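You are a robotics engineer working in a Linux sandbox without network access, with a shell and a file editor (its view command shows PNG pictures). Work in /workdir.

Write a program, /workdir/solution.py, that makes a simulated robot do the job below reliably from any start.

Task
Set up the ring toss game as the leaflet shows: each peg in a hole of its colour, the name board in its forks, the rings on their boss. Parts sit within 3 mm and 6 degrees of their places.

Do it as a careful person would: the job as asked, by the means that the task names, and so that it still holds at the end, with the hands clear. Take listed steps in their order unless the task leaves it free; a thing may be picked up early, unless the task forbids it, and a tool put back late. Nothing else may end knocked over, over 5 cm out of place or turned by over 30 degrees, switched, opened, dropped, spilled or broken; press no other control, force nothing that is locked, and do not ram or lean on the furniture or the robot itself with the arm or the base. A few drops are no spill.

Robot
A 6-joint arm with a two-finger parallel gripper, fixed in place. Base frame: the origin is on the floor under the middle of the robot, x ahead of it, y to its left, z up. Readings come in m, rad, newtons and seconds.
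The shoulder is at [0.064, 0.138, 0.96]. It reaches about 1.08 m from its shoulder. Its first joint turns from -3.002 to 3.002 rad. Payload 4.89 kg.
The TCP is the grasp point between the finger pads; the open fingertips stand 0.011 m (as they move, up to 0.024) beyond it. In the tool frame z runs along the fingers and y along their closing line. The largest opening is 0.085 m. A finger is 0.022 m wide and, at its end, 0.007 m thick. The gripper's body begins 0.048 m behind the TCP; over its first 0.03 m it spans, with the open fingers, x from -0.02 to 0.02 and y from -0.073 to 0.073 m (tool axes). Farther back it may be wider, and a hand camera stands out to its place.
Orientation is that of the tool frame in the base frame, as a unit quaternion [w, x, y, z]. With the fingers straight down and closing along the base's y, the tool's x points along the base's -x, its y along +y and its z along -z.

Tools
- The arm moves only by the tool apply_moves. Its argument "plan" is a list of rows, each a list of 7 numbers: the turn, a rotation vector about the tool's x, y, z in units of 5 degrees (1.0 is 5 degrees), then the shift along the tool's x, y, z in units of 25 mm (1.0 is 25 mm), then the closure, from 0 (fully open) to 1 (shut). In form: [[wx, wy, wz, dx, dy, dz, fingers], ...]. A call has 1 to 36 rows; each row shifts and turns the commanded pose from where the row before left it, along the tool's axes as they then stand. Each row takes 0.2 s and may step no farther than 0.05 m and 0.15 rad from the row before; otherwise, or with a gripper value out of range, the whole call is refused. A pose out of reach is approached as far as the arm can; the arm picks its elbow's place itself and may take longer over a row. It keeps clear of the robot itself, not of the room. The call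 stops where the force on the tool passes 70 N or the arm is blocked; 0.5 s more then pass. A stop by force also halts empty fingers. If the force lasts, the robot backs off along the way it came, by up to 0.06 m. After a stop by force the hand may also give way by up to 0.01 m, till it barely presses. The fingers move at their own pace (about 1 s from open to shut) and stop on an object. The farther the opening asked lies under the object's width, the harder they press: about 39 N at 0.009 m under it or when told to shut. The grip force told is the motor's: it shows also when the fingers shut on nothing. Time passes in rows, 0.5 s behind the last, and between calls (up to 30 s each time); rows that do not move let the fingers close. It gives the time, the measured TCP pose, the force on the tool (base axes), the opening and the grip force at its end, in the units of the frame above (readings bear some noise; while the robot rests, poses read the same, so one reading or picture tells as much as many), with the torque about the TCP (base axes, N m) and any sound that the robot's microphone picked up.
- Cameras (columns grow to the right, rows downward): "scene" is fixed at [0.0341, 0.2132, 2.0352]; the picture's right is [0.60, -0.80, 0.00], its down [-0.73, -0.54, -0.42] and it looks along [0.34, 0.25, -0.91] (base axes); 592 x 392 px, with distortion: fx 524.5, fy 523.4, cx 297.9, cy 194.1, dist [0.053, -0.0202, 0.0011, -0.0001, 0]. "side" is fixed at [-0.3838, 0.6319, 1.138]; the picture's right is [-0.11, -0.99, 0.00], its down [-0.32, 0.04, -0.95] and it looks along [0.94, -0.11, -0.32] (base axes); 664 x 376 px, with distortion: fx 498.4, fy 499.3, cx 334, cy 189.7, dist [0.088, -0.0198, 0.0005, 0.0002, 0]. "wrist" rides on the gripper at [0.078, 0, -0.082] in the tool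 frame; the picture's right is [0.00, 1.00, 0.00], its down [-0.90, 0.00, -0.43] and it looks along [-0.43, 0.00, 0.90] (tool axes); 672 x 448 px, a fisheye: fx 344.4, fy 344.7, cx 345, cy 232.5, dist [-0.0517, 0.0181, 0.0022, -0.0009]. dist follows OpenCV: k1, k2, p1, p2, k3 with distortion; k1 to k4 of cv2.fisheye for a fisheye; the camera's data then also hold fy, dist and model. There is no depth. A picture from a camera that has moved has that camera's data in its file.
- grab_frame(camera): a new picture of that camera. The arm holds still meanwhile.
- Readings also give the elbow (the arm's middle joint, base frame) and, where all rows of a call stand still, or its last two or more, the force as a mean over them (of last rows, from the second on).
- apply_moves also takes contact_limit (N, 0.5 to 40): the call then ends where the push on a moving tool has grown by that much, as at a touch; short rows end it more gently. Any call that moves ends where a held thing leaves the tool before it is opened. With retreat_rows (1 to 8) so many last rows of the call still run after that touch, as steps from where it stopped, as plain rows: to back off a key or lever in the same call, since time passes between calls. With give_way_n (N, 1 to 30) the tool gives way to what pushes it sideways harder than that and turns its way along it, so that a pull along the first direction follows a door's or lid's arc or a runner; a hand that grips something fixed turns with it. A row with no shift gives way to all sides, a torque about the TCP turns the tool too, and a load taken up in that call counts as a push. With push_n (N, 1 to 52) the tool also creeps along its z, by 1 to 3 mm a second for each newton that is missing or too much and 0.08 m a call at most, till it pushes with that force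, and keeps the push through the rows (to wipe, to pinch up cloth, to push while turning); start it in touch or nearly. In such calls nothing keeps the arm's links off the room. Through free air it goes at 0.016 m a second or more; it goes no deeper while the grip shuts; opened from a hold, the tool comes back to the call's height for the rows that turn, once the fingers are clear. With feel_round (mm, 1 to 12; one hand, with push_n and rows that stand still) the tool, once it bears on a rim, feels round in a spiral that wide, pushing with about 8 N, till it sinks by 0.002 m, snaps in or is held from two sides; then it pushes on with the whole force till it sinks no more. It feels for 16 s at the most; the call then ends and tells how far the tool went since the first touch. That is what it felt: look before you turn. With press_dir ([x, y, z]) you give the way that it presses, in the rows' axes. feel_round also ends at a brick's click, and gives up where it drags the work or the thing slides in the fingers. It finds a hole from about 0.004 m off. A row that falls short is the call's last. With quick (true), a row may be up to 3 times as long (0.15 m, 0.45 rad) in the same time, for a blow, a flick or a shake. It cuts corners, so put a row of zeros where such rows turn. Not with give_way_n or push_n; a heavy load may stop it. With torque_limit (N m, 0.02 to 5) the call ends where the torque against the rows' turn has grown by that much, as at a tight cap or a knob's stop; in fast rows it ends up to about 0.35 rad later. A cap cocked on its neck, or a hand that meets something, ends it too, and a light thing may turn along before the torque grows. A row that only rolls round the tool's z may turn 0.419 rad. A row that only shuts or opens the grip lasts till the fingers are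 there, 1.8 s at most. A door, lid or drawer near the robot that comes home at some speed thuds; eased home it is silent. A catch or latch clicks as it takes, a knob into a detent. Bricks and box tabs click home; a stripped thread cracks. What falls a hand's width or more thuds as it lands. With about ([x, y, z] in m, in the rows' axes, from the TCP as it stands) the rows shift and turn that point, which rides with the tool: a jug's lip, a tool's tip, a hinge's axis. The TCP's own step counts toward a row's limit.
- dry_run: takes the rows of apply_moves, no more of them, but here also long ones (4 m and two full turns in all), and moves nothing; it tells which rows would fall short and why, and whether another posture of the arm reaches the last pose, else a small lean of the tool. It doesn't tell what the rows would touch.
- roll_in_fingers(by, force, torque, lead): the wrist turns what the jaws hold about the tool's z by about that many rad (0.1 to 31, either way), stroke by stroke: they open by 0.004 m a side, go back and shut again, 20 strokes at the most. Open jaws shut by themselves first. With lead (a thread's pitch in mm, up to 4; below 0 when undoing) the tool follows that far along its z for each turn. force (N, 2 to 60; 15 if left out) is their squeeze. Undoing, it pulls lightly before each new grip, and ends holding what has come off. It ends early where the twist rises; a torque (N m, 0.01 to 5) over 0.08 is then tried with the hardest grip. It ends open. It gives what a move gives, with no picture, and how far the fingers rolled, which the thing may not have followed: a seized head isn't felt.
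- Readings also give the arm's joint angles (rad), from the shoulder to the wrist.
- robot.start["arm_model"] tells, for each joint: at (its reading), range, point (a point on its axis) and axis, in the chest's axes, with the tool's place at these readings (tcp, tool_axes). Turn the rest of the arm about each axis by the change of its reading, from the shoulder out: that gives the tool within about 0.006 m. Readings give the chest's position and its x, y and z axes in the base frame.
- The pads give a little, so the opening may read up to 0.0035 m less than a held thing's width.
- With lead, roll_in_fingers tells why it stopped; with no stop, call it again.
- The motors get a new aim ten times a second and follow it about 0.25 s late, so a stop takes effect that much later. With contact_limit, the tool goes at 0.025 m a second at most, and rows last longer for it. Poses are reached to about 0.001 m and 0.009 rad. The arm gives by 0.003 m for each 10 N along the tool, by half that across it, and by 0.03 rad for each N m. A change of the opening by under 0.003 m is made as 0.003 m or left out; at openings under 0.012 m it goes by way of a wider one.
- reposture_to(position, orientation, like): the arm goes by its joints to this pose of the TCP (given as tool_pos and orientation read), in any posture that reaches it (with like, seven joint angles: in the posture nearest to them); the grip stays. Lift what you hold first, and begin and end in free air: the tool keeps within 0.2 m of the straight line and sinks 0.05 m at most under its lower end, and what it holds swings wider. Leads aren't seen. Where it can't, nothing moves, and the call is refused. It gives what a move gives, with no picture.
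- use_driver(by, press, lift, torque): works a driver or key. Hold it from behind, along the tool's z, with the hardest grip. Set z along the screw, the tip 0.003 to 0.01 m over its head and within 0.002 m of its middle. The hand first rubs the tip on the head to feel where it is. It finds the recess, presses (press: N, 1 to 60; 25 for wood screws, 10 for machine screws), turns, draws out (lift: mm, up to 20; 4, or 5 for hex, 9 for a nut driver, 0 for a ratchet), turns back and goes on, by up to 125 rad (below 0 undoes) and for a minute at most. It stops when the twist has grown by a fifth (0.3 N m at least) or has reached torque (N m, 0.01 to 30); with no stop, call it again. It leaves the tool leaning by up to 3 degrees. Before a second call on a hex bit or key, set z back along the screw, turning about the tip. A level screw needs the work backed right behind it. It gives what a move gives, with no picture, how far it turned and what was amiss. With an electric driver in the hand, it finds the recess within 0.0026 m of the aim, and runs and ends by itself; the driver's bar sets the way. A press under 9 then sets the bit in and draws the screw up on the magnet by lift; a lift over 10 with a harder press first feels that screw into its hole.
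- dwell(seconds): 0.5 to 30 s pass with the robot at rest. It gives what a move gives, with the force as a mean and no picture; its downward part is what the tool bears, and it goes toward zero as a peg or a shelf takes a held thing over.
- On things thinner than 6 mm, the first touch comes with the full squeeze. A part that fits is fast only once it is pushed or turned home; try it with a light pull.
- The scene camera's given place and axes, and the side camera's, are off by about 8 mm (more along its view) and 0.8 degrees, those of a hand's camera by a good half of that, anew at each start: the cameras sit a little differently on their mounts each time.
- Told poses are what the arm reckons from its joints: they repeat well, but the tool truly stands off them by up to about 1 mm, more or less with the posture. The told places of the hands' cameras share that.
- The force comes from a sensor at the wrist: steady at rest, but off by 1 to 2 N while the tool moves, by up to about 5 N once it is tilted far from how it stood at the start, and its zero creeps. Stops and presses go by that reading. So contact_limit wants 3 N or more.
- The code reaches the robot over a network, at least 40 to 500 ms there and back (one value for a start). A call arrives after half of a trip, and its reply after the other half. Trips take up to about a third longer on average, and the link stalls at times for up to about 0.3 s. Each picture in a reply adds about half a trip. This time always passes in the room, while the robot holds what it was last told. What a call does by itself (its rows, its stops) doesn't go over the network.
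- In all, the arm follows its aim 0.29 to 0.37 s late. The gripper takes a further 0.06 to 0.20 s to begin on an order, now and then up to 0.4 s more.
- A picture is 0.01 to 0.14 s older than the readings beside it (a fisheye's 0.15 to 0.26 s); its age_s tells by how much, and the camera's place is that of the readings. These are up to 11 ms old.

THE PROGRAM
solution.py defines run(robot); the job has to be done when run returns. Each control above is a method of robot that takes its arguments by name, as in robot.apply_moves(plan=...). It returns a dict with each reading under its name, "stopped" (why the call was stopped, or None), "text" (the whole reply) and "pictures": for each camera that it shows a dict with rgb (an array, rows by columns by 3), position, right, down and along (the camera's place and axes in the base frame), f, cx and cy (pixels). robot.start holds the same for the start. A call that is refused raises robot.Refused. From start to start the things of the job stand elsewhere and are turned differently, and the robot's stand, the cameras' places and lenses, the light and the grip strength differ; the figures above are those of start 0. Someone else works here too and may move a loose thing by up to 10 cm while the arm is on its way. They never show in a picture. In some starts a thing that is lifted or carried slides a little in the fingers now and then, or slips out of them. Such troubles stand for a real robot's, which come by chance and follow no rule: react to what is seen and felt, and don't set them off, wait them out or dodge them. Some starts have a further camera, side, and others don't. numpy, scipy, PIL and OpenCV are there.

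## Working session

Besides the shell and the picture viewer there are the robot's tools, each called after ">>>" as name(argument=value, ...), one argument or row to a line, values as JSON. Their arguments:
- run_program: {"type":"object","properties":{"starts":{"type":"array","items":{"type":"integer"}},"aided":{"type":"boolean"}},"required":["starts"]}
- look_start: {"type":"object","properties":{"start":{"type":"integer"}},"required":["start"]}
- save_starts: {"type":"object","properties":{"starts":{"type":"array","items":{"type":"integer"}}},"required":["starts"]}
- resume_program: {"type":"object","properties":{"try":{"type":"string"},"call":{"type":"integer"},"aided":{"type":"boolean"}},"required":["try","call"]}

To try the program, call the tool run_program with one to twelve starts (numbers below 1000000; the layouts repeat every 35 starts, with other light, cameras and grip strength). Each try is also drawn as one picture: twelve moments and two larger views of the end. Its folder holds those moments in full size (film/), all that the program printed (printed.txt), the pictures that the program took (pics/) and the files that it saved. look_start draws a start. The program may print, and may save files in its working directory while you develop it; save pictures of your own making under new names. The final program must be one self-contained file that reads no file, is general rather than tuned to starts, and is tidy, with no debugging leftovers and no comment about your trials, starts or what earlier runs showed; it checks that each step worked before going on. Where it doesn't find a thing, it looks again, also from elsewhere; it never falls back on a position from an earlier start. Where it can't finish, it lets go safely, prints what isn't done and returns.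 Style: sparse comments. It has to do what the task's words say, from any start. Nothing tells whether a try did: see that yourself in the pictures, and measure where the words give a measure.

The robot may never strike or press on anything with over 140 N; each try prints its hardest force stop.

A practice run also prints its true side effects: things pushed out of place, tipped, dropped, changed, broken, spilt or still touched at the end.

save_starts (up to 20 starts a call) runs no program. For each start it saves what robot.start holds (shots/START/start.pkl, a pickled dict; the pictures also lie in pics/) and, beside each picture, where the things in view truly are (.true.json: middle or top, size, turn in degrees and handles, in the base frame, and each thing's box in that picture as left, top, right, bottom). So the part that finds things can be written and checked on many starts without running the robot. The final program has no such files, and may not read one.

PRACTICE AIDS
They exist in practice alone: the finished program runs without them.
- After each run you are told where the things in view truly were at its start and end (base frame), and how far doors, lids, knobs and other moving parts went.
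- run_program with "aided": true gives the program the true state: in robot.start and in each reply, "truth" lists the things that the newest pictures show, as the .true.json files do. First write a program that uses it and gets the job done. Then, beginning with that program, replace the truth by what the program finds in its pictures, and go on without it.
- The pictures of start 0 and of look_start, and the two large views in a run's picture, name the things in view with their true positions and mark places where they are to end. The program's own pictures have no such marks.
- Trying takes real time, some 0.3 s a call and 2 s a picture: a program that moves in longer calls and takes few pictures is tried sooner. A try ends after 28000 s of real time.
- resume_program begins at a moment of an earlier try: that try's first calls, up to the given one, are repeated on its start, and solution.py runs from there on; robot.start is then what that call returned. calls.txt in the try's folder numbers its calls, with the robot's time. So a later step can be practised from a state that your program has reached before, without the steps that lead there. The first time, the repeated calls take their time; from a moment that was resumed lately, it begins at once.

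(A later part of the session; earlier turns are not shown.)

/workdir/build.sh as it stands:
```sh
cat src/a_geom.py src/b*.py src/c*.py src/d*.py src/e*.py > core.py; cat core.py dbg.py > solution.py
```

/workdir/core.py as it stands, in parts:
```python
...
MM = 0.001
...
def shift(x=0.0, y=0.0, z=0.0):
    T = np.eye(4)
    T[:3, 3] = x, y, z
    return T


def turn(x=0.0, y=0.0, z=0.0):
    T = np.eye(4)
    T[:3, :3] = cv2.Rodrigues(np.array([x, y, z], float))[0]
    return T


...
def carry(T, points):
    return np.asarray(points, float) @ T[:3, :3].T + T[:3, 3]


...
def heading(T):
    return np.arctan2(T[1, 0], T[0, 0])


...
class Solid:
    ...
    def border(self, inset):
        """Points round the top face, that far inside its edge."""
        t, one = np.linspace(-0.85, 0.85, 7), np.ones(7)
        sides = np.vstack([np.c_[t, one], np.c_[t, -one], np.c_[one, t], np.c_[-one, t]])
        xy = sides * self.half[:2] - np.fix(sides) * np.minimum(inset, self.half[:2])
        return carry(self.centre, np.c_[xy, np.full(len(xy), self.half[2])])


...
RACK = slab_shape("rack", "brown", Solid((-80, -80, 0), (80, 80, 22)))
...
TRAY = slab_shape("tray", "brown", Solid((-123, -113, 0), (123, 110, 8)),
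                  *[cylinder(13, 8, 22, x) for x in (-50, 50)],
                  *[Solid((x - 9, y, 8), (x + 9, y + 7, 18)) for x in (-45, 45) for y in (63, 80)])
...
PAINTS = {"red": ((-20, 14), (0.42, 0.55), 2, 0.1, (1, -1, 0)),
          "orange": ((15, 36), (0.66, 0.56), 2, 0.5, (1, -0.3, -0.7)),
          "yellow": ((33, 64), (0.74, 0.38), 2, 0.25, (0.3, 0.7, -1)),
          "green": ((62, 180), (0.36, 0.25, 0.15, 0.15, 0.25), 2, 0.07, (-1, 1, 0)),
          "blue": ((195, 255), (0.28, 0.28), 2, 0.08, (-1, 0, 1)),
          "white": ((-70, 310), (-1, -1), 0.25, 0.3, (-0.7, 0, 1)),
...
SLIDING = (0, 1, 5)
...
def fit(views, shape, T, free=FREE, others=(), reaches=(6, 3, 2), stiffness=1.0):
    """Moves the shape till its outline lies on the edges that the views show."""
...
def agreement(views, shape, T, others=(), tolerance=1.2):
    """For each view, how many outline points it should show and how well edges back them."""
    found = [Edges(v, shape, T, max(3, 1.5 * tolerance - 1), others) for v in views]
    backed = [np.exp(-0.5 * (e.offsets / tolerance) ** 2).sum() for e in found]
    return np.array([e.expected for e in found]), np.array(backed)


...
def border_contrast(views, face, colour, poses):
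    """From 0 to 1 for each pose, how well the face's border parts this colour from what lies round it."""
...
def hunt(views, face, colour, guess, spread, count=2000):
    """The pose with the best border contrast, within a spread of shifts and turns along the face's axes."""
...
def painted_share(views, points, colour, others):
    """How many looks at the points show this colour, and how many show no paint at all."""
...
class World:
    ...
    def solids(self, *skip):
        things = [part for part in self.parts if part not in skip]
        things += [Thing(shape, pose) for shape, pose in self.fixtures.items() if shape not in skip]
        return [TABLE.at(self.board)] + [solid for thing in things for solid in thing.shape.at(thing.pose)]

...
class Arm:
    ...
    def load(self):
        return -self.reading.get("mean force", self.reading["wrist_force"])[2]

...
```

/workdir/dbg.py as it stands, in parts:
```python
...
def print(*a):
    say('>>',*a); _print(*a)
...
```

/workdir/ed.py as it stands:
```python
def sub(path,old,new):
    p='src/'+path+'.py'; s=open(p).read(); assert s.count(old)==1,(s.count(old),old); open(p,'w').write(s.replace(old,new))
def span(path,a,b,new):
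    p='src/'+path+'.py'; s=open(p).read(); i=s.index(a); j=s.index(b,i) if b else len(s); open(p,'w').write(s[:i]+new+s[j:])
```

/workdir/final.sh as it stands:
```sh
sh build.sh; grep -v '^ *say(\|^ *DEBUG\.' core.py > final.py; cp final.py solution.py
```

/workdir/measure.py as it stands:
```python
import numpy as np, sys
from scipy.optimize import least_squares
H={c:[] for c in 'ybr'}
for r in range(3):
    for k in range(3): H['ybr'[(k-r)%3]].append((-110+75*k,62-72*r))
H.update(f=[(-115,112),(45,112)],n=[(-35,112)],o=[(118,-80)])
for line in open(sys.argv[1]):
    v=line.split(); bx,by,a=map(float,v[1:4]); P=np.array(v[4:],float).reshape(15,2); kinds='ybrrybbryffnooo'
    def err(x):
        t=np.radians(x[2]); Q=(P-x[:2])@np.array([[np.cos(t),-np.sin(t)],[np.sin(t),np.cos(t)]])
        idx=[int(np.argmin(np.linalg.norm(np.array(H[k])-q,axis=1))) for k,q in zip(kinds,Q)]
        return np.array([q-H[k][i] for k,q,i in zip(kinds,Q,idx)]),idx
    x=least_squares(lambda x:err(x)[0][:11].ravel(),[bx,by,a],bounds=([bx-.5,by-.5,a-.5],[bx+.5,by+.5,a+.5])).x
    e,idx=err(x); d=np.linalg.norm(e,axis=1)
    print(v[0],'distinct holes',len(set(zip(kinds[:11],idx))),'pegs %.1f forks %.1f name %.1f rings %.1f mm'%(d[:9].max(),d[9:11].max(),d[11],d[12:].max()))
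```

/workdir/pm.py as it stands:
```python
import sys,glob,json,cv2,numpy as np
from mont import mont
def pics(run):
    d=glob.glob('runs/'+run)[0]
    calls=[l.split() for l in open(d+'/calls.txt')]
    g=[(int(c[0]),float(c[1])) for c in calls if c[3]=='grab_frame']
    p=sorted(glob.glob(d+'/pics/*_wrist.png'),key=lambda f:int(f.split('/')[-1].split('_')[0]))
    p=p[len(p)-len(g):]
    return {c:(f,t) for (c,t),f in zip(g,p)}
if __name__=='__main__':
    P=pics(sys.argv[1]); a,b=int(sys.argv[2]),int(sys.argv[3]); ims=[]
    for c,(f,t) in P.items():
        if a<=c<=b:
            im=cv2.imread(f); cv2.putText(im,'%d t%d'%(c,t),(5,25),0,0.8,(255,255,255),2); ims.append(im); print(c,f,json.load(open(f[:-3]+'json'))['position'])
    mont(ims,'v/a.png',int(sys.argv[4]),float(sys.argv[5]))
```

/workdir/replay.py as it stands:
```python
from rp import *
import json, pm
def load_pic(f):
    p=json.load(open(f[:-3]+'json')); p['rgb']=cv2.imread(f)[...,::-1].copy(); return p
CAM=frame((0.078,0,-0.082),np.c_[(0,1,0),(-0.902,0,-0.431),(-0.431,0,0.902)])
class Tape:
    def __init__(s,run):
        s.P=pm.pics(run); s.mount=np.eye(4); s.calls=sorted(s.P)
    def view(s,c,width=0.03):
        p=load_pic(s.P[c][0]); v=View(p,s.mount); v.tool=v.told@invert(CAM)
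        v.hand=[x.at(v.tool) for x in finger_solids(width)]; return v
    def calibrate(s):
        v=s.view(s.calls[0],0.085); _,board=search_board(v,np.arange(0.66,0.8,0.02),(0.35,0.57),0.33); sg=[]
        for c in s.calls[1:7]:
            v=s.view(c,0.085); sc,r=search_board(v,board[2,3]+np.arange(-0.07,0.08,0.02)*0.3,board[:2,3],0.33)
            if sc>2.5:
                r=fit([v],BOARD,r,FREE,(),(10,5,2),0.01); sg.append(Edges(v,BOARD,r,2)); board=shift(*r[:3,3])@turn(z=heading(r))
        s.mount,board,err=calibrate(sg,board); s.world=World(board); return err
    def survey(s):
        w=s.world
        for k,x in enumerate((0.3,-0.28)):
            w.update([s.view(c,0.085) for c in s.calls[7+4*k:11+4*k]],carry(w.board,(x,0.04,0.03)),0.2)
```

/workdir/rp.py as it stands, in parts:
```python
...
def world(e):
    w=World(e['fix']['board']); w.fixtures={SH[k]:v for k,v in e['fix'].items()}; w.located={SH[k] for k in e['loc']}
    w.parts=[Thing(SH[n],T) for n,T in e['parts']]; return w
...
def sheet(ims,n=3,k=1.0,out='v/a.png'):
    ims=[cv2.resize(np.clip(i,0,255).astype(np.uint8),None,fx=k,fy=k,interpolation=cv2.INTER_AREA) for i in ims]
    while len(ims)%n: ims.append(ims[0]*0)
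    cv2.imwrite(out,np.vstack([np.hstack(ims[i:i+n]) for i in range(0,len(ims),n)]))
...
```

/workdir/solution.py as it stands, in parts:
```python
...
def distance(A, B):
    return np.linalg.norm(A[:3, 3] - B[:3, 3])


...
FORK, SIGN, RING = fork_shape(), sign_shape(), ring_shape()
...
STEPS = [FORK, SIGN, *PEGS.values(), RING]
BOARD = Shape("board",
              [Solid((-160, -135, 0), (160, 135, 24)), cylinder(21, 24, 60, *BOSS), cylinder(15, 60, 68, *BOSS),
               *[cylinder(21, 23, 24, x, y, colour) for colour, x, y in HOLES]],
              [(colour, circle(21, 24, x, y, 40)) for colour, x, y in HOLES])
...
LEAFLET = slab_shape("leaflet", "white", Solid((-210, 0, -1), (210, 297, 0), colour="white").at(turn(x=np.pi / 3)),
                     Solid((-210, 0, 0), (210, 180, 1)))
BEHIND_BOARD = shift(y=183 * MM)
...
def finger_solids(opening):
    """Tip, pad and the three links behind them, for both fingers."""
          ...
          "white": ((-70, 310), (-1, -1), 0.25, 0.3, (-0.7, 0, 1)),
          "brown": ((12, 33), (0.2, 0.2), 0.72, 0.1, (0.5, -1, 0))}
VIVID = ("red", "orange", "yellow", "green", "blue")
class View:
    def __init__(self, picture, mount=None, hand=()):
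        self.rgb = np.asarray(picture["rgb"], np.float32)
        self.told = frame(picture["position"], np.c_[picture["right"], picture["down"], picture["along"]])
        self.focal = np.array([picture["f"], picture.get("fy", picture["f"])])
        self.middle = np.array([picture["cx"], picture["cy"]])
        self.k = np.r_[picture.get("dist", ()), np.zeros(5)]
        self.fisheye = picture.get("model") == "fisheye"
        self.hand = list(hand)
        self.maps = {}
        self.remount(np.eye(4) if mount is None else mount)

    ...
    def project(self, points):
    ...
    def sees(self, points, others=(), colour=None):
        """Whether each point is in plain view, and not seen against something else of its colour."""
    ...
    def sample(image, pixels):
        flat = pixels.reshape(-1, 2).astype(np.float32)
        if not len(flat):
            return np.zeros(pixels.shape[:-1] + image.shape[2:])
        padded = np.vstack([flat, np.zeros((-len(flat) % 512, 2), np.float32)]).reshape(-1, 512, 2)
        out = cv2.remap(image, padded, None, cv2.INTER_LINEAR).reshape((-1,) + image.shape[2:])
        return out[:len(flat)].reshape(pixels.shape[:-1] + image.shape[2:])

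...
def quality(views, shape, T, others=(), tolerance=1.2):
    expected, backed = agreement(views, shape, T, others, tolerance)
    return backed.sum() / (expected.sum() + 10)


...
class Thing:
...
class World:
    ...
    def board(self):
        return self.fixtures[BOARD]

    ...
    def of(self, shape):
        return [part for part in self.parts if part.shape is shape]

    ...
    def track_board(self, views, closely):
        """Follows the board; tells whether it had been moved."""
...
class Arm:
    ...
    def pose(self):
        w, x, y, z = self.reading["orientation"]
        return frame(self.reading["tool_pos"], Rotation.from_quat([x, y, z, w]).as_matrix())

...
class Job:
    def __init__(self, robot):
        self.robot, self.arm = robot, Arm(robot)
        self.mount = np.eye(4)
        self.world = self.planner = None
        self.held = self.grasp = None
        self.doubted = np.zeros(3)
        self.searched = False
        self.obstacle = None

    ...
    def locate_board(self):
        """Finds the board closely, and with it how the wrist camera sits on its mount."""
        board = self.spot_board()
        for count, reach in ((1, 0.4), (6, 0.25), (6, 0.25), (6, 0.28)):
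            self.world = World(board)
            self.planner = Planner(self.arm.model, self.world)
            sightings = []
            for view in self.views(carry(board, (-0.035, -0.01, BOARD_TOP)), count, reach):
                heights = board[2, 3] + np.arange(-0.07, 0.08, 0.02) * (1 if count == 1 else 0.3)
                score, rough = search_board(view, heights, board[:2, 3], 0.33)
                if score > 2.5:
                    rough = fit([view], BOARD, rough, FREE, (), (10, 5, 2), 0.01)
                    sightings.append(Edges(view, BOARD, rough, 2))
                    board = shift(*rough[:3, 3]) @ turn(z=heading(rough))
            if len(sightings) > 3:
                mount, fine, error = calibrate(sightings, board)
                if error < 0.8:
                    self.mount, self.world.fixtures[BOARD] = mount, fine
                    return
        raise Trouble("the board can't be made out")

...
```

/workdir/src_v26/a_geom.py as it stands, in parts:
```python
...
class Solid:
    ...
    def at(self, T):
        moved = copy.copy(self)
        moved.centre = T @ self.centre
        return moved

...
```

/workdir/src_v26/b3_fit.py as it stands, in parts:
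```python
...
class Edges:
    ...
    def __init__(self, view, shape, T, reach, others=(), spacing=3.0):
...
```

```bash
cd /workdir && cat > t82.py <<'E'
import pickle,numpy as np,colorsys
O={**pickle.load(open('c1.pkl','rb')),**pickle.load(open('c2.pkl','rb'))}
def hs(c):
    h,s,v=colorsys.rgb_to_hsv(*c); return h*360,s
rows=[]
for run,r in O.items():
    B=np.vstack(r['board']); clip=(B.max(1)>250).mean()
    ok=B[B.max(1)<250]
    rg,bg=np.median(B[:,0]/B[:,1]),np.median(B[:,2]/B[:,1])
    per=[np.median(b[:,0]/b[:,1]) for b in r['board']]
    tray=np.median(np.vstack([r['tray'],r['rack']]),0); table=np.median(np.vstack([r['tabletray'],r['tablerack']]),0)
    rows.append((run,rg,bg,np.ptp(per),clip,np.median(B[:,1]),tray,table))
ref=np.median([[x[1],x[2]] for x in rows],0); print('ref',ref)
res=[]
for run,rg,bg,pt,clip,g,tray,table in sorted(rows,key=lambda x:x[1]):
    gain=np.array([ref[0]/rg,1,ref[1]/bg])
    res.append([*hs(tray),*hs(tray*gain),*hs(table),*hs(table*gain)])
    if len(res)<7 or len(res)>66 or clip>0.3: print(run[-4:],'rg %.3f bg %.3f ptp %.3f clip %.2f G %3.0f'%(rg,bg,pt,clip,g),'tray %.1f %.2f -> %.1f %.2f table %.1f %.2f -> %.1f %.2f'%tuple(res[-1]))
print(np.percentile(res,[0,5,50,95,100],axis=0).round(2))
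print(np.percentile([[x[1],x[2]] for x in rows],[0,5,50,95,100],axis=0).round(3))
E
python t82.py; grep -n "View(" src/*.py
```

```text
ref [1.0612056       nan]
1068 rg 0.977 bg 0.802 ptp 0.021 clip 0.00 G 211 tray 34.8 0.39 -> nan 0.23 table 44.0 0.30 -> nan 0.15
1063 rg 0.988 bg 0.904 ptp 0.020 clip 0.14 G 231 tray 29.0 0.34 -> nan 0.23 table 42.0 0.25 -> nan 0.14
1051 rg 1.000 bg 0.909 ptp 0.012 clip 0.86 G 254 tray 28.6 0.39 -> nan 0.25 table 36.3 0.31 -> nan 0.17
1046 rg 1.002 bg 0.876 ptp 0.031 clip 0.69 G 252 tray 30.6 0.43 -> nan 0.26 table 41.1 0.34 -> nan 0.16
1023 rg 1.002 bg 0.849 ptp 0.017 clip 0.37 G 244 tray 30.8 0.42 -> nan 0.25 table 41.9 0.32 -> nan 0.15
1062 rg 1.003 bg 0.843 ptp 0.013 clip 0.07 G 234 tray 30.7 0.44 -> nan 0.26 table 41.6 0.31 -> nan 0.14
1065 rg 1.003 bg 0.905 ptp 0.012 clip 0.56 G 248 tray 28.4 0.44 -> nan 0.27 table 38.7 0.34 -> nan 0.17
1066 rg 1.020 bg 0.854 ptp 0.028 clip 0.47 G 239 tray 31.5 0.40 -> nan 0.22 table 38.9 0.33 -> nan 0.15
1032 rg 1.031 bg 0.852 ptp 0.044 clip 0.41 G 233 tray 28.5 0.37 -> nan 0.21 table 38.3 0.29 -> nan 0.13
1039 rg 1.039 bg 0.838 ptp 0.027 clip 0.43 G 237 tray 27.6 0.40 -> nan 0.23 table 36.4 0.31 -> nan 0.14
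1020 rg 1.040 bg 0.775 ptp 0.123 clip 0.78 G 242 tray 26.9 0.51 -> nan 0.29 table 32.0 0.42 -> nan 0.21
1001 rg 1.040 bg 0.876 ptp 0.060 clip 0.57 G 240 tray 26.6 0.42 -> nan 0.25 table 35.9 0.32 -> nan 0.14
1038 rg 1.042 bg 0.857 ptp 0.043 clip 0.43 G 234 tray 26.8 0.41 -> nan 0.24 table 36.5 0.33 -> nan 0.14
1030 rg 1.044 bg 0.864 ptp 0.029 clip 0.54 G 239 tray 27.2 0.40 -> nan 0.23 table 36.4 0.34 -> nan 0.15
1002 rg 1.045 bg 0.834 ptp 0.053 clip 0.50 G 236 tray 28.9 0.46 -> nan 0.25 table 37.9 0.37 -> nan 0.15
1028 rg 1.046 bg 0.877 ptp 0.059 clip 0.44 G 231 tray 26.6 0.39 -> nan 0.23 table 34.7 0.29 -> nan 0.14
1012 rg 1.059 bg 0.823 ptp 0.018 clip 0.32 G 227 tray 27.3 0.44 -> nan 0.24 table 34.6 0.36 -> nan 0.16
1026 rg 1.064 bg 0.775 ptp 0.078 clip 0.40 G 231 tray 28.4 0.50 -> nan 0.26 table 38.2 0.43 -> nan 0.15
1013 rg 1.064 bg 0.758 ptp 0.062 clip 0.62 G 235 tray 28.0 0.50 -> nan 0.26 table 33.3 0.42 -> nan 0.19
1027 rg 1.066 bg 0.792 ptp 0.074 clip 0.64 G 235 tray 27.4 0.51 -> nan 0.27 table 31.4 0.43 -> nan 0.20
1045 rg 1.067 bg 0.826 ptp 0.034 clip 0.37 G 224 tray 26.0 0.48 -> nan 0.27 table 34.4 0.38 -> nan 0.16
1075 rg 1.081 bg 0.817 ptp 0.037 clip 0.33 G 223 tray 26.2 0.44 -> nan 0.24 table 32.9 0.38 -> nan 0.16
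1050 rg 1.085 bg 0.764 ptp 0.078 clip 0.64 G 231 tray 27.5 0.49 -> nan 0.25 table 32.3 0.42 -> nan 0.17
1048 rg 1.098 bg 0.790 ptp 0.014 clip 0.00 G 191 tray 27.7 0.46 -> nan 0.22 table 32.5 0.38 -> nan 0.15
1005 rg 1.102 bg 0.750 ptp 0.074 clip 0.44 G 223 tray 26.2 0.50 -> nan 0.26 table 31.8 0.42 -> nan 0.17
1044 rg 1.108 bg 0.794 ptp 0.033 clip 0.12 G 204 tray 25.4 0.49 -> nan 0.25 table 31.3 0.41 -> nan 0.16
1004 rg 1.113 bg 0.750 ptp 0.071 clip 0.18 G 201 tray 27.9 0.51 -> nan 0.24 table 33.1 0.43 -> nan 0.15
1049 rg 1.113 bg 0.726 ptp 0.027 clip 0.03 G 204 tray 29.5 0.52 -> nan 0.23 table 33.9 0.45 -> nan 0.16
1019 rg 1.128 bg 0.746 ptp 0.069 clip 0.14 G 200 tray 28.6 0.50 -> nan 0.21 table 32.5 0.43 -> nan 0.15
[[25.33  0.34   nan  0.21 31.29  0.25   nan  0.12]
 [25.64  0.39   nan  0.21 31.97  0.3    nan  0.13]
 [28.06  0.45   nan  0.24 35.62  0.37   nan  0.15]
 [31.58  0.51   nan  0.27 41.43  0.43   nan  0.17]
 [34.81  0.52   nan  0.29 43.98  0.45   nan  0.21]]
[[0.977   nan]
 [1.002   nan]
 [1.061   nan]
 [1.105   nan]
 [1.128   nan]]
src/e_job.py:17:        return View(picture, self.mount, [s.at(self.arm.pose) for s in finger_solids(self.arm.width)])/workdir/t82.py:9: RuntimeWarning: divide by zero encountered in divide
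  rg,bg=np.median(B[:,0]/B[:,1]),np.median(B[:,2]/B[:,1])
/workdir/t82.py:9: RuntimeWarning: invalid value encountered in divide
  rg,bg=np.median(B[:,0]/B[:,1]),np.median(B[:,2]/B[:,1])
/workdir/t82.py:10: RuntimeWarning: divide by zero encountered in divide
  per=[np.median(b[:,0]/b[:,1]) for b in r['board']]
```

```bash
cd /workdir && export OMP_NUM_THREADS=1 && python - <<'E'
from ed import *
sub('b2_view','"brown": ((12, 33), (0.2, 0.2)','"brown": ((12, 45), (0.17, 0.17)')
E
sh build.sh; cp good_042.py solution.py
cat > t83.py <<'E'
import replay,time
from replay import *
plain=replay.load_pic
def survey(run,gain):
    def tinted(f):
        p=plain(f); rgb=p['rgb']; p['rgb']=np.clip(rgb*np.array(gain),0,255); return p
    replay.load_pic=tinted
    t=Tape(run); t0=time.time()
    try: err=t.calibrate(); t.survey()
    except Exception as e: return print(run,gain,'ERR',repr(e)[:60],flush=True)
    w=t.world
    print(run[-4:],gain,'cal %.2f'%err,[len(w.of(s)) for s in STEPS],sorted(k.name for k in w.located),'%.0fs'%(time.time()-t0),flush=True)
    return w
if __name__=='__main__':
    for run,gain in eval(sys.argv[1]): survey(run,gain)
E
(timeout 570 python t83.py "[('043_start1068',g) for g in ((1,1,1),(.98,1,1),(.96,1,1),(.94,1,1),(.96,1,.96),(.97,1,.92),(.96,1,1.06))]+[('043_start1063',g) for g in ((1,1,1),(.97,1,1.03),(.97,1,1.07),(1,1,1.08),(.95,1,1))]" > o1.txt & timeout 570 python t83.py "[('026_start1019',g) for g in ((1,1,1),(1.03,1,.97),(1.06,1,.94),(1.06,1,1),(1,1,.92),(1.05,1,1.08))]+[('042_start1051',g) for g in ((.96,1,1),(1,1,1.06))]+[('037_start1049',g) for g in ((1,1,.94),(1.04,1,.95),(.93,1,.95))]" > o2.txt; wait); cat o1.txt o2.txt
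```

```text
1068 (1, 1, 1) cal 0.36 [2, 1, 3, 3, 3, 3] ['leaflet', 'rack', 'tray'] 26s
1068 (0.98, 1, 1) cal 0.36 [2, 1, 3, 3, 3, 3] ['leaflet', 'rack', 'tray'] 23s
1068 (0.96, 1, 1) cal 0.36 [2, 1, 3, 3, 3, 3] ['leaflet', 'rack', 'tray'] 23s
1068 (0.94, 1, 1) cal 0.35 [2, 1, 3, 3, 3, 3] ['leaflet', 'rack', 'tray'] 23s
1068 (0.96, 1, 0.96) cal 0.36 [2, 1, 3, 3, 3, 3] ['leaflet', 'rack', 'tray'] 24s
1068 (0.97, 1, 0.92) cal 0.36 [2, 1, 3, 3, 3, 3] ['leaflet', 'rack', 'tray'] 23s
1068 (0.96, 1, 1.06) cal 0.35 [2, 1, 3, 3, 3, 3] ['leaflet', 'rack', 'tray'] 23s
1063 (1, 1, 1) cal 0.33 [2, 1, 0, 0, 3, 3] ['leaflet', 'tray'] 24s
1063 (0.97, 1, 1.03) cal 0.33 [2, 1, 0, 0, 3, 3] ['leaflet', 'tray'] 24s
1063 (0.97, 1, 1.07) cal 0.34 [2, 1, 0, 0, 3, 3] ['leaflet', 'tray'] 22s
1063 (1, 1, 1.08) cal 0.33 [2, 1, 0, 0, 3, 3] ['leaflet', 'tray'] 20s
1063 (0.95, 1, 1) cal 0.34 [2, 1, 3, 3, 3, 3] ['leaflet', 'rack', 'tray'] 21s
1019 (1, 1, 1) cal 0.33 [2, 1, 3, 3, 3, 3] ['rack', 'tray'] 20s
1019 (1.03, 1, 0.97) cal 0.33 [2, 1, 3, 3, 3, 3] ['rack', 'tray'] 19s
1019 (1.06, 1, 0.94) cal 0.35 [2, 1, 3, 3, 3, 3] ['rack', 'tray'] 19s
1019 (1.06, 1, 1) cal 0.35 [2, 1, 3, 3, 3, 3] ['rack', 'tray'] 18s
1019 (1, 1, 0.92) cal 0.33 [2, 1, 3, 3, 3, 3] ['rack', 'tray'] 19s
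1019 (1.05, 1, 1.08) cal 0.34 [2, 1, 3, 3, 3, 3] ['rack', 'tray'] 19s
1051 (0.96, 1, 1) cal 0.46 [2, 1, 3, 3, 3, 3] ['leaflet', 'rack', 'tray'] 21s
1051 (1, 1, 1.06) cal 0.46 [2, 1, 3, 3, 3, 3] ['leaflet', 'rack', 'tray'] 21s
1049 (1, 1, 0.94) cal 0.38 [2, 1, 3, 3, 3, 3] ['rack', 'tray'] 20s
1049 (1.04, 1, 0.95) cal 0.38 [2, 1, 3, 3, 3, 3] ['rack', 'tray'] 20s
1049 (0.93, 1, 0.95) cal 0.38 [2, 1, 3, 3, 3, 3] ['leaflet', 'rack', 'tray'] 19s
```

```bash
cd /workdir && export OMP_NUM_THREADS=1 && cat > t84.py <<'E'
from replay import *
import glob,os,pickle,core
O={**pickle.load(open('c1.pkl','rb')),**pickle.load(open('c2.pkl','rb'))}
BANDS=eval(sys.argv[2])
res={}
for run in sorted(O)[int(sys.argv[1])::2]:
    t=Tape(run); t.mount=O[run]['mount']; w=World(O[run]['pose'])
    for k,(shape,x) in enumerate(((TRAY,0.3),(RACK,-0.28))):
        vs=[t.view(c,0.085) for c in t.calls[7+4*k:11+4*k]]; spot=carry(w.board,(x,0.04,0.03))
        face=shape.solids[0]; others=w.solids(shape)[1:]
        for j,band in enumerate(BANDS):
            core.PAINTS['brown']=band
            for v in vs: v.maps={k_:m for k_,m in v.maps.items() if k_[1]!='brown'}
            T=hunt(vs,face,shape.colour,shift(*spot[:2],w.table)@turn(z=heading(w.board)),(0.13,0.13,0,0,0,0.35)); bc=border_contrast(vs,face,shape.colour,T[None])[0]
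            T=fit(vs,shape,T,SLIDING,others,(8,4,2))
            e,b=agreement(vs,shape,T,others,2.5); yes,no=painted_share(vs,carry(T,face.border(7*MM)),shape.colour,others)
            res[run,shape.name,j]=(T,bc,(b.sum()+20)/(e.sum()+50),(yes+2)/(yes+no+4))
pickle.dump(res,open('f%s.pkl'%sys.argv[1],'wb'))
E
cat > t85.py <<'E'
import pickle,numpy as np
R={**pickle.load(open('f0.pkl','rb')),**pickle.load(open('f1.pkl','rb'))}
n=max(k[2] for k in R)+1
for name in ('tray','rack'):
    for j in range(n):
        A=np.array([v[1:] for k,v in R.items() if k[1:]==(name,j)]); print(name,j,len(A),'fail',int((A[:,1:].min(1)<=0.5).sum()),'bc/edge/paint 0,5,50 pct',np.percentile(A,[0,5,50],axis=0).T.round(2).tolist())
    for run in sorted({k[0] for k in R}):
        V=[R[run,name,j] for j in range(n)]; d=[np.linalg.norm((v[0]-V[0][0])[:2,3])*1000 for v in V]
        if max(d)>3 or min(min(v[2:]) for v in V)<=0.5: print('  ',run,[('%.0fmm'%x,)+tuple(round(float(y),2) for y in v[1:]) for x,v in zip(d,V)])
E
B="[((12,33),(.2,.2),.72,.1,(.5,-1,0)),((12,45),(.17,.17),.72,.1,(.5,-1,0))]"
(timeout 570 python t84.py 0 "$B" & timeout 570 python t84.py 1 "$B"; wait); python t85.py
```

```text
tray 0 72 fail 1 bc/edge/paint 0,5,50 pct [[0.21, 0.4, 0.48], [0.25, 0.6, 0.66], [0.31, 0.82, 0.9]]
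tray 1 72 fail 0 bc/edge/paint 0,5,50 pct [[0.46, 0.47, 0.52], [0.6, 0.63, 0.67], [0.83, 0.9, 0.97]]
   043_start1068 [('0mm', 0.21, 0.25, 0.31), ('1mm', 0.51, 0.69, 0.89)]
rack 0 72 fail 3 bc/edge/paint 0,5,50 pct [[0.06, 0.34, 0.4], [0.08, 0.54, 0.63], [0.03, 0.88, 0.97]]
rack 1 72 fail 20 bc/edge/paint 0,5,50 pct [[0.36, 0.38, 0.43], [0.23, 0.38, 0.63], [0.92, 0.94, 0.98]]
   025_start1003 [('0mm', 0.39, 0.63, 0.98), ('42mm', 0.41, 0.4, 0.96)]
   025_start1005 [('0mm', 0.42, 0.65, 0.97), ('42mm', 0.42, 0.4, 0.97)]
   025_start1009 [('0mm', 0.31, 0.64, 0.93), ('43mm', 0.38, 0.25, 0.97)]
   026_start1012 [('0mm', 0.41, 0.6, 0.97), ('40mm', 0.42, 0.41, 0.98)]
   026_start1017 [('0mm', 0.39, 0.64, 0.97), ('12mm', 0.43, 0.36, 0.98)]
   026_start1018 [('0mm', 0.36, 0.56, 0.98), ('30mm', 0.39, 0.42, 0.98)]
   026_start1021 [('0mm', 0.44, 0.58, 0.97), ('21mm', 0.45, 0.48, 0.97)]
   028_start1028 [('0mm', 0.43, 0.7, 0.95), ('33mm', 0.45, 0.49, 0.98)]
   028_start1029 [('0mm', 0.39, 0.55, 0.98), ('35mm', 0.43, 0.51, 0.98)]
   037_start1038 [('0mm', 0.38, 0.59, 0.93), ('40mm', 0.43, 0.41, 0.94)]
   037_start1040 [('0mm', 0.36, 0.61, 0.96), ('42mm', 0.41, 0.23, 0.97)]
   042_start1047 [('0mm', 0.36, 0.55, 0.87), ('40mm', 0.42, 0.41, 0.97)]
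   042_start1048 [('0mm', 0.38, 0.62, 0.97), ('39mm', 0.39, 0.48, 0.97)]
   042_start1052 [('0mm', 0.41, 0.59, 0.98), ('5mm', 0.43, 0.36, 0.95)]
   042_start1053 [('0mm', 0.37, 0.58, 0.97), ('31mm', 0.41, 0.4, 0.98)]
   042_start1055 [('0mm', 0.41, 0.41, 0.96), ('43mm', 0.42, 0.6, 0.97)]
   042_start1056 [('0mm', 0.42, 0.64, 0.97), ('23mm', 0.42, 0.5, 0.97)]
   043_start1059 [('0mm', 0.33, 0.5, 0.92), ('0mm', 0.39, 0.53, 0.93)]
   043_start1063 [('0mm', 0.39, 0.61, 0.91), ('33mm', 0.44, 0.45, 0.96)]
   043_start1064 [('0mm', 0.4, 0.56, 0.98), ('35mm', 0.42, 0.5, 0.98)]
   043_start1065 [('0mm', 0.37, 0.58, 0.9), ('34mm', 0.43, 0.41, 0.94)]
   043_start1067 [('0mm', 0.34, 0.56, 0.96), ('35mm', 0.39, 0.43, 0.97)]
   043_start1068 [('0mm', 0.06, 0.08, 0.03), ('0mm', 0.44, 0.68, 0.98)]
   043_start1075 [('0mm', 0.4, 0.66, 0.94), ('42mm', 0.44, 0.41, 0.97)]
```

```bash
cd /workdir && export OMP_NUM_THREADS=1 && python - <<'E'
from ed import *
sub('b2_view','"brown": ((12, 45), (0.17, 0.17)','"brown": ((12, 33), (0.2, 0.2)')
E
sh final.sh; cmp solution.py runs/043_start1068/solution.py; sed -n '/def border/,/^$/p' src/a_geom.py
cat > t86.py <<'E'
from replay import *
import pickle,colorsys
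O={**pickle.load(open('c1.pkl','rb')),**pickle.load(open('c2.pkl','rb'))}
hue=lambda c:colorsys.rgb_to_hsv(*c)[0]*360
rows=[]
for run in sorted(O):
    t=Tape(run); t.mount=O[run]['mount']; board=O[run]['pose']
    vs=[t.view(c,0.085) for c in t.calls[1:7]]
    P=carry(board,np.vstack([BOARD.solids[0].border(-d*MM) for d in (12,24)])*(1,1,0))
    S=np.vstack([v.sample(v.rgb,v.project(P[v.sees(P,BOARD.at(board))])) for v in vs])
    gt=np.median(S@(0.59,0,0.41)/(S[:,1]+1e-3))
    P=carry(board@BEHIND_BOARD,np.vstack([LEAFLET.solids[0].border(d*MM) for d in (10,30,50,70,90)]))
    L=np.vstack([v.sample(v.rgb,v.project(P[v.sees(P)])) for v in vs]); n=len(L); L=L[(L.max(1)<250)&(L.min(1)>0.75*L.max(1))]
    gl=np.median(L@(0.5,0,0.5)/L[:,1]) if len(L) else 1
    tr=[np.median(O[run][k],0) for k in ('tray','rack')]
    rows.append((int(run[-4:]),gt,len(S),gl,len(L),*[hue(x*(1,g,1)) for g in (1,gt,gl) for x in tr]))
R=np.array(rows); np.set_printoptions(suppress=True,linewidth=160,precision=3)
print(np.percentile(R,[0,5,50,95,100],axis=0)); print(R[np.argsort(-R[:,6])[:8]]); print(R[np.argsort(R[:,1])[:5]])
E
python t86.py
```

```text
    def border(self, inset):
        """Points round the top face, that far inside its edge."""
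        t, one = np.linspace(-0.85, 0.85, 7), np.ones(7)
        sides = np.vstack([np.c_[t, one], np.c_[t, -one], np.c_[one, t], np.c_[-one, t]])
        xy = sides * self.half[:2] - np.fix(sides) * np.minimum(inset, self.half[:2])
        return carry(self.centre, np.c_[xy, np.full(len(xy), self.half[2])])

[[1000.       0.944   84.       0.951   35.      26.796   21.575   27.148   20.561   26.159   21.166]
 [1003.55     0.968   92.       0.966   82.6     27.838   24.004   27.879   23.07    26.713   23.342]
 [1035.5      0.999  100.5      0.989  126.      29.86    26.903   29.61    26.932   28.974   25.703]
 [1067.45     1.02   110.45     1.002  176.5     33.941   30.369   31.986   28.989   31.649   27.43 ]
 [1081.       1.031  114.       1.009  198.      37.128   33.378   33.479   29.638   34.122   28.143]]
[[1068.       0.944  101.       0.951  161.      37.128   33.378   30.949   25.544   31.661   26.447]
 [1010.       0.982   97.       0.956  110.      33.491   30.894   31.977   29.201   29.715   26.67 ]
 [1081.       0.968  102.       0.971  153.      34.754   30.477   31.347   27.068   31.643   27.364]
 [1054.       0.993   92.       0.979  109.      31.377   30.372   30.699   29.638   29.319   28.143]
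 [1062.       0.956  101.       0.969  135.      33.406   30.367   29.081   25.146   30.381   26.715]
 [1066.       0.981  101.       0.98   188.      31.526   30.189   29.439   27.662   29.28    27.469]
 [1022.       0.989  113.       0.975  138.      29.319   30.092   28.329   28.928   27.029   27.398]
 [1000.       0.976  103.       0.971  100.      31.661   29.972   29.333   27.353   28.892   26.858]]
[[1068.       0.944  101.       0.951  161.      37.128   33.378   30.949   25.544   31.661   26.447]
 [1062.       0.956  101.       0.969  135.      33.406   30.367   29.081   25.146   30.381   26.715]
 [1023.       0.963   98.       0.975  121.      30.767   29.324   27.159   24.664   28.344   26.195]
 [1081.       0.968  102.       0.971  153.      34.754   30.477   31.347   27.068   31.643   27.364]
 [1040.       0.968   90.       0.963  121.      31.967   29.592   29.112   26.288   28.629   25.728]]
```

```bash
cd /workdir && export OMP_NUM_THREADS=1 && python - <<'E'
from ed import *
sub('b2_view','''    def __init__(self, picture, mount=None, hand=()):
        self.rgb = np.asarray(picture["rgb"], np.float32)
''','''    def __init__(self, picture, mount=None, hand=(), tint=1.0):
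        self.rgb = np.asarray(picture["rgb"], np.float32) * np.float32((1, tint, 1))
''')
s=open('src/b3_fit.py').read().rstrip('\n')
s+='''


def paper_tint(views, leaflet):
    """The gain for the green channel that takes the cast out of the leaflet's white paper."""
    points = carry(leaflet, np.vstack([LEAFLET.solids[0].border(inset * MM) for inset in range(10, 91, 20)]))
    rgb = np.vstack([view.sample(view.rgb, view.project(points[view.sees(points)])) for view in views])
    paper = rgb[(rgb.max(1) < 250) & (rgb.min(1) > 0.75 * rgb.max(1))]
    return np.clip(np.median(paper @ (0.5, 0, 0.5) / paper[:, 1]), 0.9, 1.05) if len(paper) > 20 else 1.0


'''
open('src/b3_fit.py','w').write(s)
sub('e_job','''        self.mount = np.eye(4)
''','''        self.mount, self.tint = np.eye(4), 1.0
''')
sub('e_job','''finger_solids(self.arm.width)])
''','''finger_solids(self.arm.width)], self.tint)
''')
sub('e_job','''and with it how the wrist camera sits on its mount."""''','''and with it the wrist camera's seat on its mount and its colour cast."""''')
sub('e_job','''                    self.mount, self.world.fixtures[BOARD] = mount, fine
''','''                    self.mount, self.world.fixtures[BOARD] = mount, fine
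                    self.tint = paper_tint([edges.view for edges in sightings], fine @ BEHIND_BOARD)
''')
r=open('replay.py').read()
r=r.replace("s.mount=np.eye(4);","s.mount=np.eye(4); s.tint=1.0;").replace("View(p,s.mount)","View(p,s.mount,(),s.tint)").replace("s.world=World(board); return err","s.world=World(board); s.tint=paper_tint([e.view for e in sg],board@BEHIND_BOARD); return err")
open('replay.py','w').write(r)
E
sh final.sh; diff runs/043_start1068/solution.py solution.py; awk 'length>120' solution.py | wc -l
cat > end43.txt <<'E'
1058 387 517 -47 354 432 409 585 304 487 459 530 356 536 253 542 407 481 305 591 358 640 500 560 391 678 446 619 408 377 409 376 409 376
1059 437 571 -44 405 588 455 640 351 640 355 536 401 691 301 588 459 536 509 587 410 484 547 620 432 731 490 675 467 432 467 432 467 431
1060 339 539 -49 308 558 357 502 411 550 259 616 303 456 205 567 362 606 254 511 312 663 452 579 347 699 400 639 356 398 357 397 356 398
1061 502 573 -45 468 694 367 593 417 644 574 589 470 591 524 538 521 641 419 539 472 486 613 620 500 734 557 677 529 433 529 433 529 433
1062 357 634 -48 326 654 223 661 273 606 276 709 323 550 376 598 379 702 430 646 329 758 471 677 363 795 417 736 378 494 377 493 376 493
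1063 423 641 -46 392 556 443 606 496 655 339 610 392 660 288 665 443 709 340 714 392 763 424 801 535 686 480 743 446 502 447 501 446 501
1064 431 644 -45 402 557 451 712 504 659 348 610 400 661 452 608 296 663 347 714 397 765 542 691 430 804 486 748 459 504 459 504 458 504
1065 257 540 -44 225 558 279 505 171 610 328 557 229 454 121 559 275 610 175 506 221 662 252 701 367 590 309 646 286 401 286 400 283 402
1066 431 644 -45 402 557 450 712 347 714 349 610 400 661 453 608 296 663 503 659 397 765 543 691 429 804 487 747 459 505 458 504 458 504
1067 431 573 -45 399 591 450 641 503 588 346 644 397 694 452 538 295 593 348 540 401 487 542 621 429 734 486 677 457 434 458 435 457 434
1075 319 592 -40 296 503 182 600 228 656 389 613 286 607 342 558 331 662 239 552 275 710 425 648 303 752 364 700 357 455 357 455 358 455
E
python measure.py end43.txt
cat > t87.py <<'E'
from t83 import *
import glob,os,pickle
runs=sorted(os.path.basename(d) for p in ('025_*','026_*','028_*','037_*','042_*','043_*') for d in glob.glob('runs/'+p))[::-1]
res={}
for run in runs[int(sys.argv[1])::2]:
    w=survey(run,(1,1,1)); res[run]=[(p.shape.name,p.middle,p.pose[:3,2]) for p in w.parts]
pickle.dump(res,open('g%s.pkl'%sys.argv[1],'wb'))
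E
(nohup python t87.py 0 > o1.txt 2>&1 &) ; (nohup python t87.py 1 > o2.txt 2>&1 &); n=$(tail -1 runs/043_start1065/calls.txt | cut -d' ' -f1); python pm.py 043_start1065 $((n-112)) $n 8 0.38 | wc -l
```

```text
322,323c322,323
<     def __init__(self, picture, mount=None, hand=()):
<         self.rgb = np.asarray(picture["rgb"], np.float32)
---
>     def __init__(self, picture, mount=None, hand=(), tint=1.0):
>         self.rgb = np.asarray(picture["rgb"], np.float32) * np.float32((1, tint, 1))
595a596,603
> def paper_tint(views, leaflet):
>     """The gain for the green channel that takes the cast out of the leaflet's white paper."""
>     points = carry(leaflet, np.vstack([LEAFLET.solids[0].border(inset * MM) for inset in range(10, 91, 20)]))
>     rgb = np.vstack([view.sample(view.rgb, view.project(points[view.sees(points)])) for view in views])
>     paper = rgb[(rgb.max(1) < 250) & (rgb.min(1) > 0.75 * rgb.max(1))]
>     return np.clip(np.median(paper @ (0.5, 0, 0.5) / paper[:, 1]), 0.9, 1.05) if len(paper) > 20 else 1.0
> 
> 
1502c1510
<         self.mount = np.eye(4)
---
>         self.mount, self.tint = np.eye(4), 1.0
1513c1521
<         return View(picture, self.mount, [s.at(self.arm.pose) for s in finger_solids(self.arm.width)])
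---
>         return View(picture, self.mount, [s.at(self.arm.pose) for s in finger_solids(self.arm.width)], self.tint)
1544c1552
<         """Finds the board closely, and with it how the wrist camera sits on its mount."""
---
>         """Finds the board closely, and with it the wrist camera's seat on its mount and its colour cast."""
1560a1569
>                     self.tint = paper_tint([edges.view for edges in sightings], fine @ BEHIND_BOARD)
0
1058 distinct holes 11 pegs 0.9 forks 0.4 name 0.4 rings 1.1 mm
1059 distinct holes 11 pegs 0.8 forks 0.4 name 0.7 rings 0.8 mm
1060 distinct holes 11 pegs 1.1 forks 0.4 name 0.4 rings 1.0 mm
1061 distinct holes 11 pegs 0.9 forks 0.6 name 0.5 rings 0.1 mm
1062 distinct holes 11 pegs 0.6 forks 1.0 name 0.5 rings 1.2 mm
1063 distinct holes 11 pegs 0.8 forks 1.0 name 0.9 rings 1.5 mm
1064 distinct holes 11 pegs 0.8 forks 0.6 name 0.6 rings 0.8 mm
1065 distinct holes 11 pegs 0.8 forks 0.4 name 1.0 rings 3.2 mm
1066 distinct holes 11 pegs 0.6 forks 0.6 name 1.4 rings 1.5 mm
1067 distinct holes 11 pegs 0.7 forks 0.7 name 0.6 rings 2.0 mm
1075 distinct holes 11 pegs 0.9 forks 0.4 name 0.2 rings 1.3 mm
37
```

View /workdir/v/a.png

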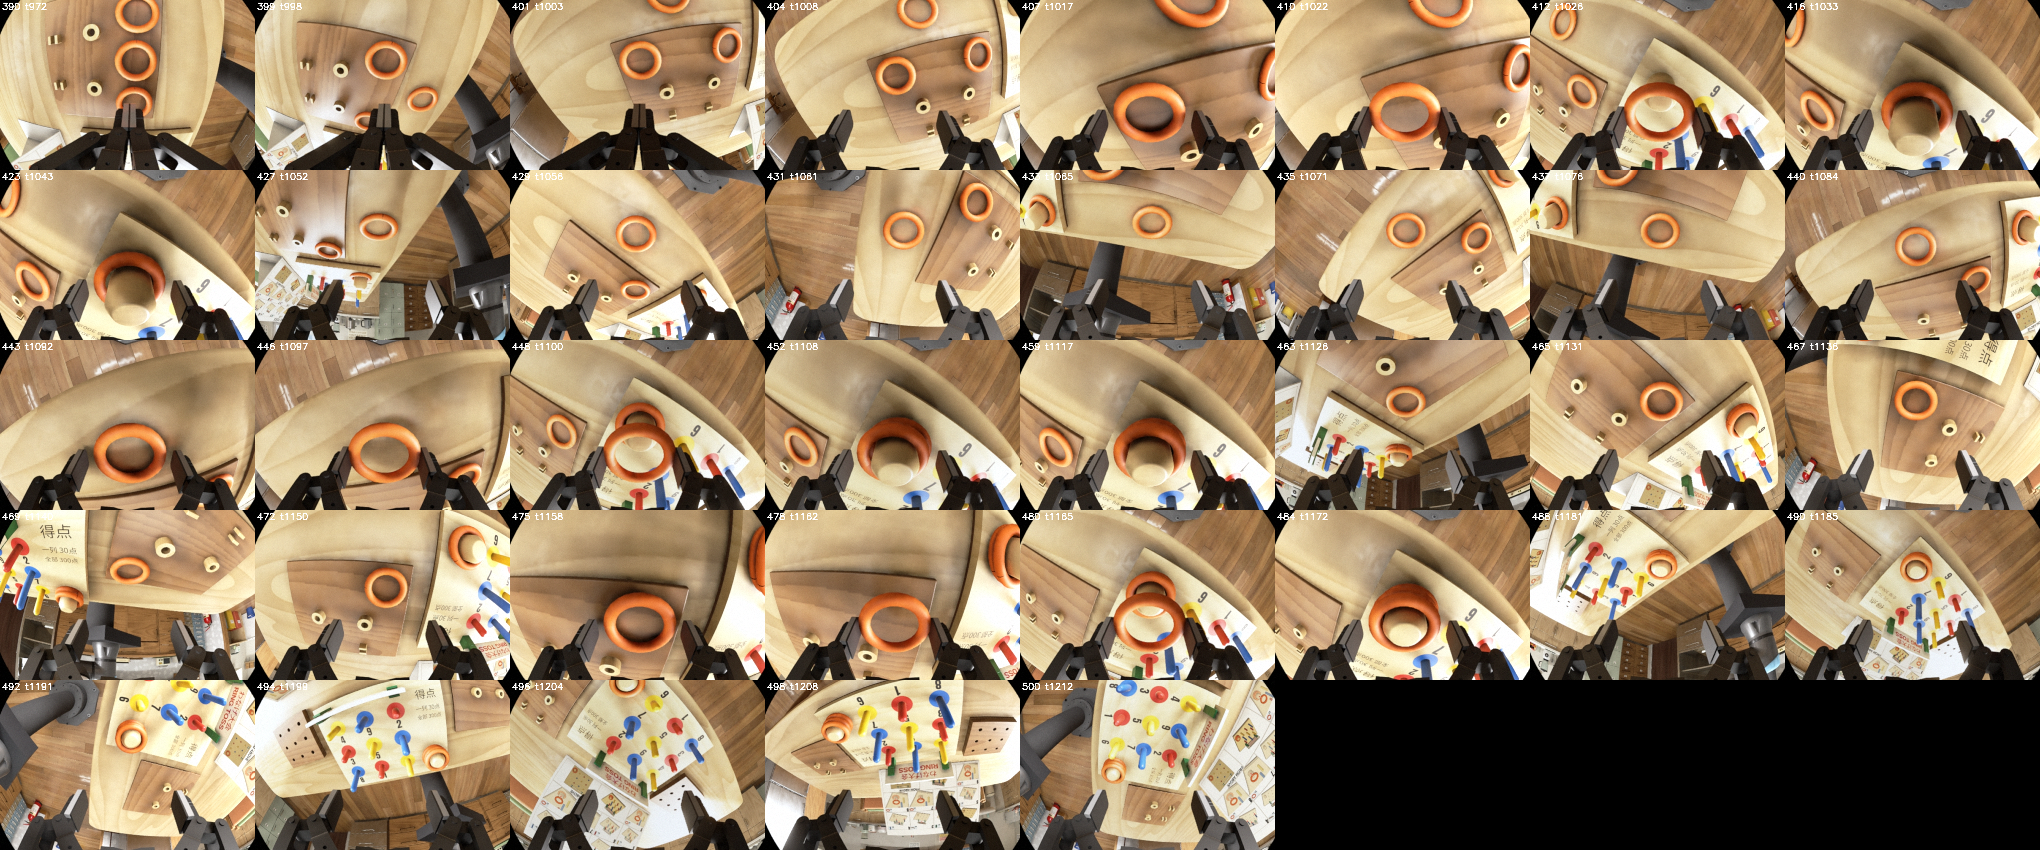

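```bash
cd /workdir && export OMP_NUM_THREADS=1 && for d in runs/02[6-9]_* runs/03[0-689]_* runs/04[01]_*; do echo "$d $(grep -h 'slack, past' $d/solution.py | cut -c50-) $(grep -c 'def centre' $d/solution.py) $(grep -h 'self.lower(tool, ' $d/solution.py | tr -d ' \n')"; done | awk '{k=substr($1,1,8); if(k!=p)print; p=k}'; sed -n '/^def ring_grasps/,/^$/p' src/d_plan.py; sed -n '/    def grip/,/^$/p;/    def follow/,/^$/p' src/c_arm.py
cat > t88.py <<'E'
from replay import *
t=Tape('043_start1065'); t.calibrate(); w=t.world
vs=[t.view(c,0.085) for c in t.calls[-7:]]
w.parts=[Thing(s,w.board@P) for s in STEPS for P in s.places]
w.track_board(vs[-4:],True); w.track_board(vs,True)
oth=w.solids(*w.of(RING)); ring=w.of(RING)[0]; ims=[]
for name,views in [(c,[t.view(c,0.069)]) for c in (416,423,448,452,459,480,484)]+[(435,[t.view(c,0.085) for c in (427,429,433,437)]),(469,[t.view(c,0.085) for c in (463,465,469,472)]),('end',vs)]:
    fits=[fit(views,RING,shift(*o)@ring.pose,(0,1),oth) for o in itertools.product((0,-2*MM,2*MM),repeat=2)]
    q=[quality(views,RING,T,oth) for T in fits]; T=fits[int(np.argmax(q))]
    print(name,np.round((T-ring.pose)[:2,3]*1000,1),'%.1f mm q %.2f'%(distance(T,ring.pose)*1000,max(q)))
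for c in (416,423,448,452,459,480,484): ims.append(t.view(c).rgb[110:410,200:500,::-1])
sheet(ims,4,1.4)
E
python t88.py
```

```text
runs/026_start1012 ts" else ({SIGN: 10, RING: 6}.get(shape, 9) * MM, 6 * MM) 0 height=self.lower(tool,5*MM)
runs/027_start55 ts" else ({SIGN: 10, RING: 6}.get(shape, 9) * MM, 6 * MM) 0 height=self.lower(tool,5*MM)
runs/028_start1024 ts" else ({SIGN: 10, RING: 6}.get(shape, 9) * MM, 6 * MM) 0 height=self.lower(tool,5*MM)
runs/029_start1027  0 
runs/030_start1027  0 
runs/031_start1027  0 
runs/032_start1027  0 
runs/033_start1028  0 
runs/034_start1035  0 
runs/035_start1028  0 
runs/036_start0 ts" else ({SIGN: 10, RING: 6}.get(shape, 9) * MM, 6 * MM) 1 height=self.lower(tool,5*MM)self.lower(tool,3*MM)
runs/038_start1045 ts" else ({SIGN: 10, RING: 6}.get(shape, 9) * MM, 6 * MM) 1 height=self.lower(tool,5*MM)self.lower(tool,3*MM)
runs/039_start1046  0 
runs/040_start1028  0 
runs/041_start1028  0 
def ring_grasps():
    for slant, (depth, cost) in itertools.product((0, -0.26, 0.26, -0.5, 0.5), ((9 * MM, 0), (4.8 * MM, 0.3))):
        reach = finger_reach(0.068) - (depth - 5 * MM * abs(np.sin(slant))) / np.cos(slant)
        pose = shift(z=6 * MM) @ turn(x=np.pi) @ turn(y=slant) @ shift(6 * MM * np.sign(slant), 0, -reach)
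        yield Grasp(pose, 0.069, cost + abs(slant))

    def follow(self, path, step=0.04, **options):
        """Goes through the poses in straight lines; tells why it was stopped, if it was."""
        rows, T = [], self.aim
        for goal in path:
            for pose in between(T, goal, step, min(0.13, 6 * step)):
                move, T = invert(T) @ pose, pose
                rows.append([*np.degrees(rotvec(move)) / 5, *move[:3, 3] / 0.025, self.closure])
        rows += [[0] * 6 + [self.closure]] * 2
        for first in range(0, len(rows), 36):
            stopped = self.send(rows[first:first + 36], **options)
            if stopped:
                self.resync()
                return stopped
        # Rows count from the commanded pose, which is never told; it is the mean of where the tool ends up.
        error = invert(T) @ self.pose
        if distance(T, self.pose) > 2.5 * MM or np.linalg.norm(rotvec(error)) > 0.025:
            self.resync()
        else:
            self.settled += 1
            gain = max(1 / self.settled, 0.15)
            self.aim = T @ shift(*gain * error[:3, 3]) @ turn(*gain * rotvec(error))
        return None

    def grip(self, opening):
        closure = float(np.clip(1 - opening / self.FULL_OPENING, 0, 1))
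        if abs(closure - self.closure) > 0.01:
            self.closure = closure
            self.send([[0] * 6 + [closure]])

416 [-3.   0.8] 3.1 mm q 0.39
423 [ 0.3 -0.3] 0.4 mm q 0.36
448 [ 0.8 -0.2] 0.8 mm q 0.64
452 [-2.2  1.3] 2.6 mm q 0.19
459 [-2.3  1.4] 2.7 mm q 0.23
480 [-2.1  1.6] 2.7 mm q 0.41
484 [-2.   1.5] 2.5 mm q 0.31
435 [ 0.6 -1. ] 1.2 mm q 0.75
469 [-2.9  1.3] 3.2 mm q 0.55
end [-2.   1.4] 2.5 mm q 0.45
```

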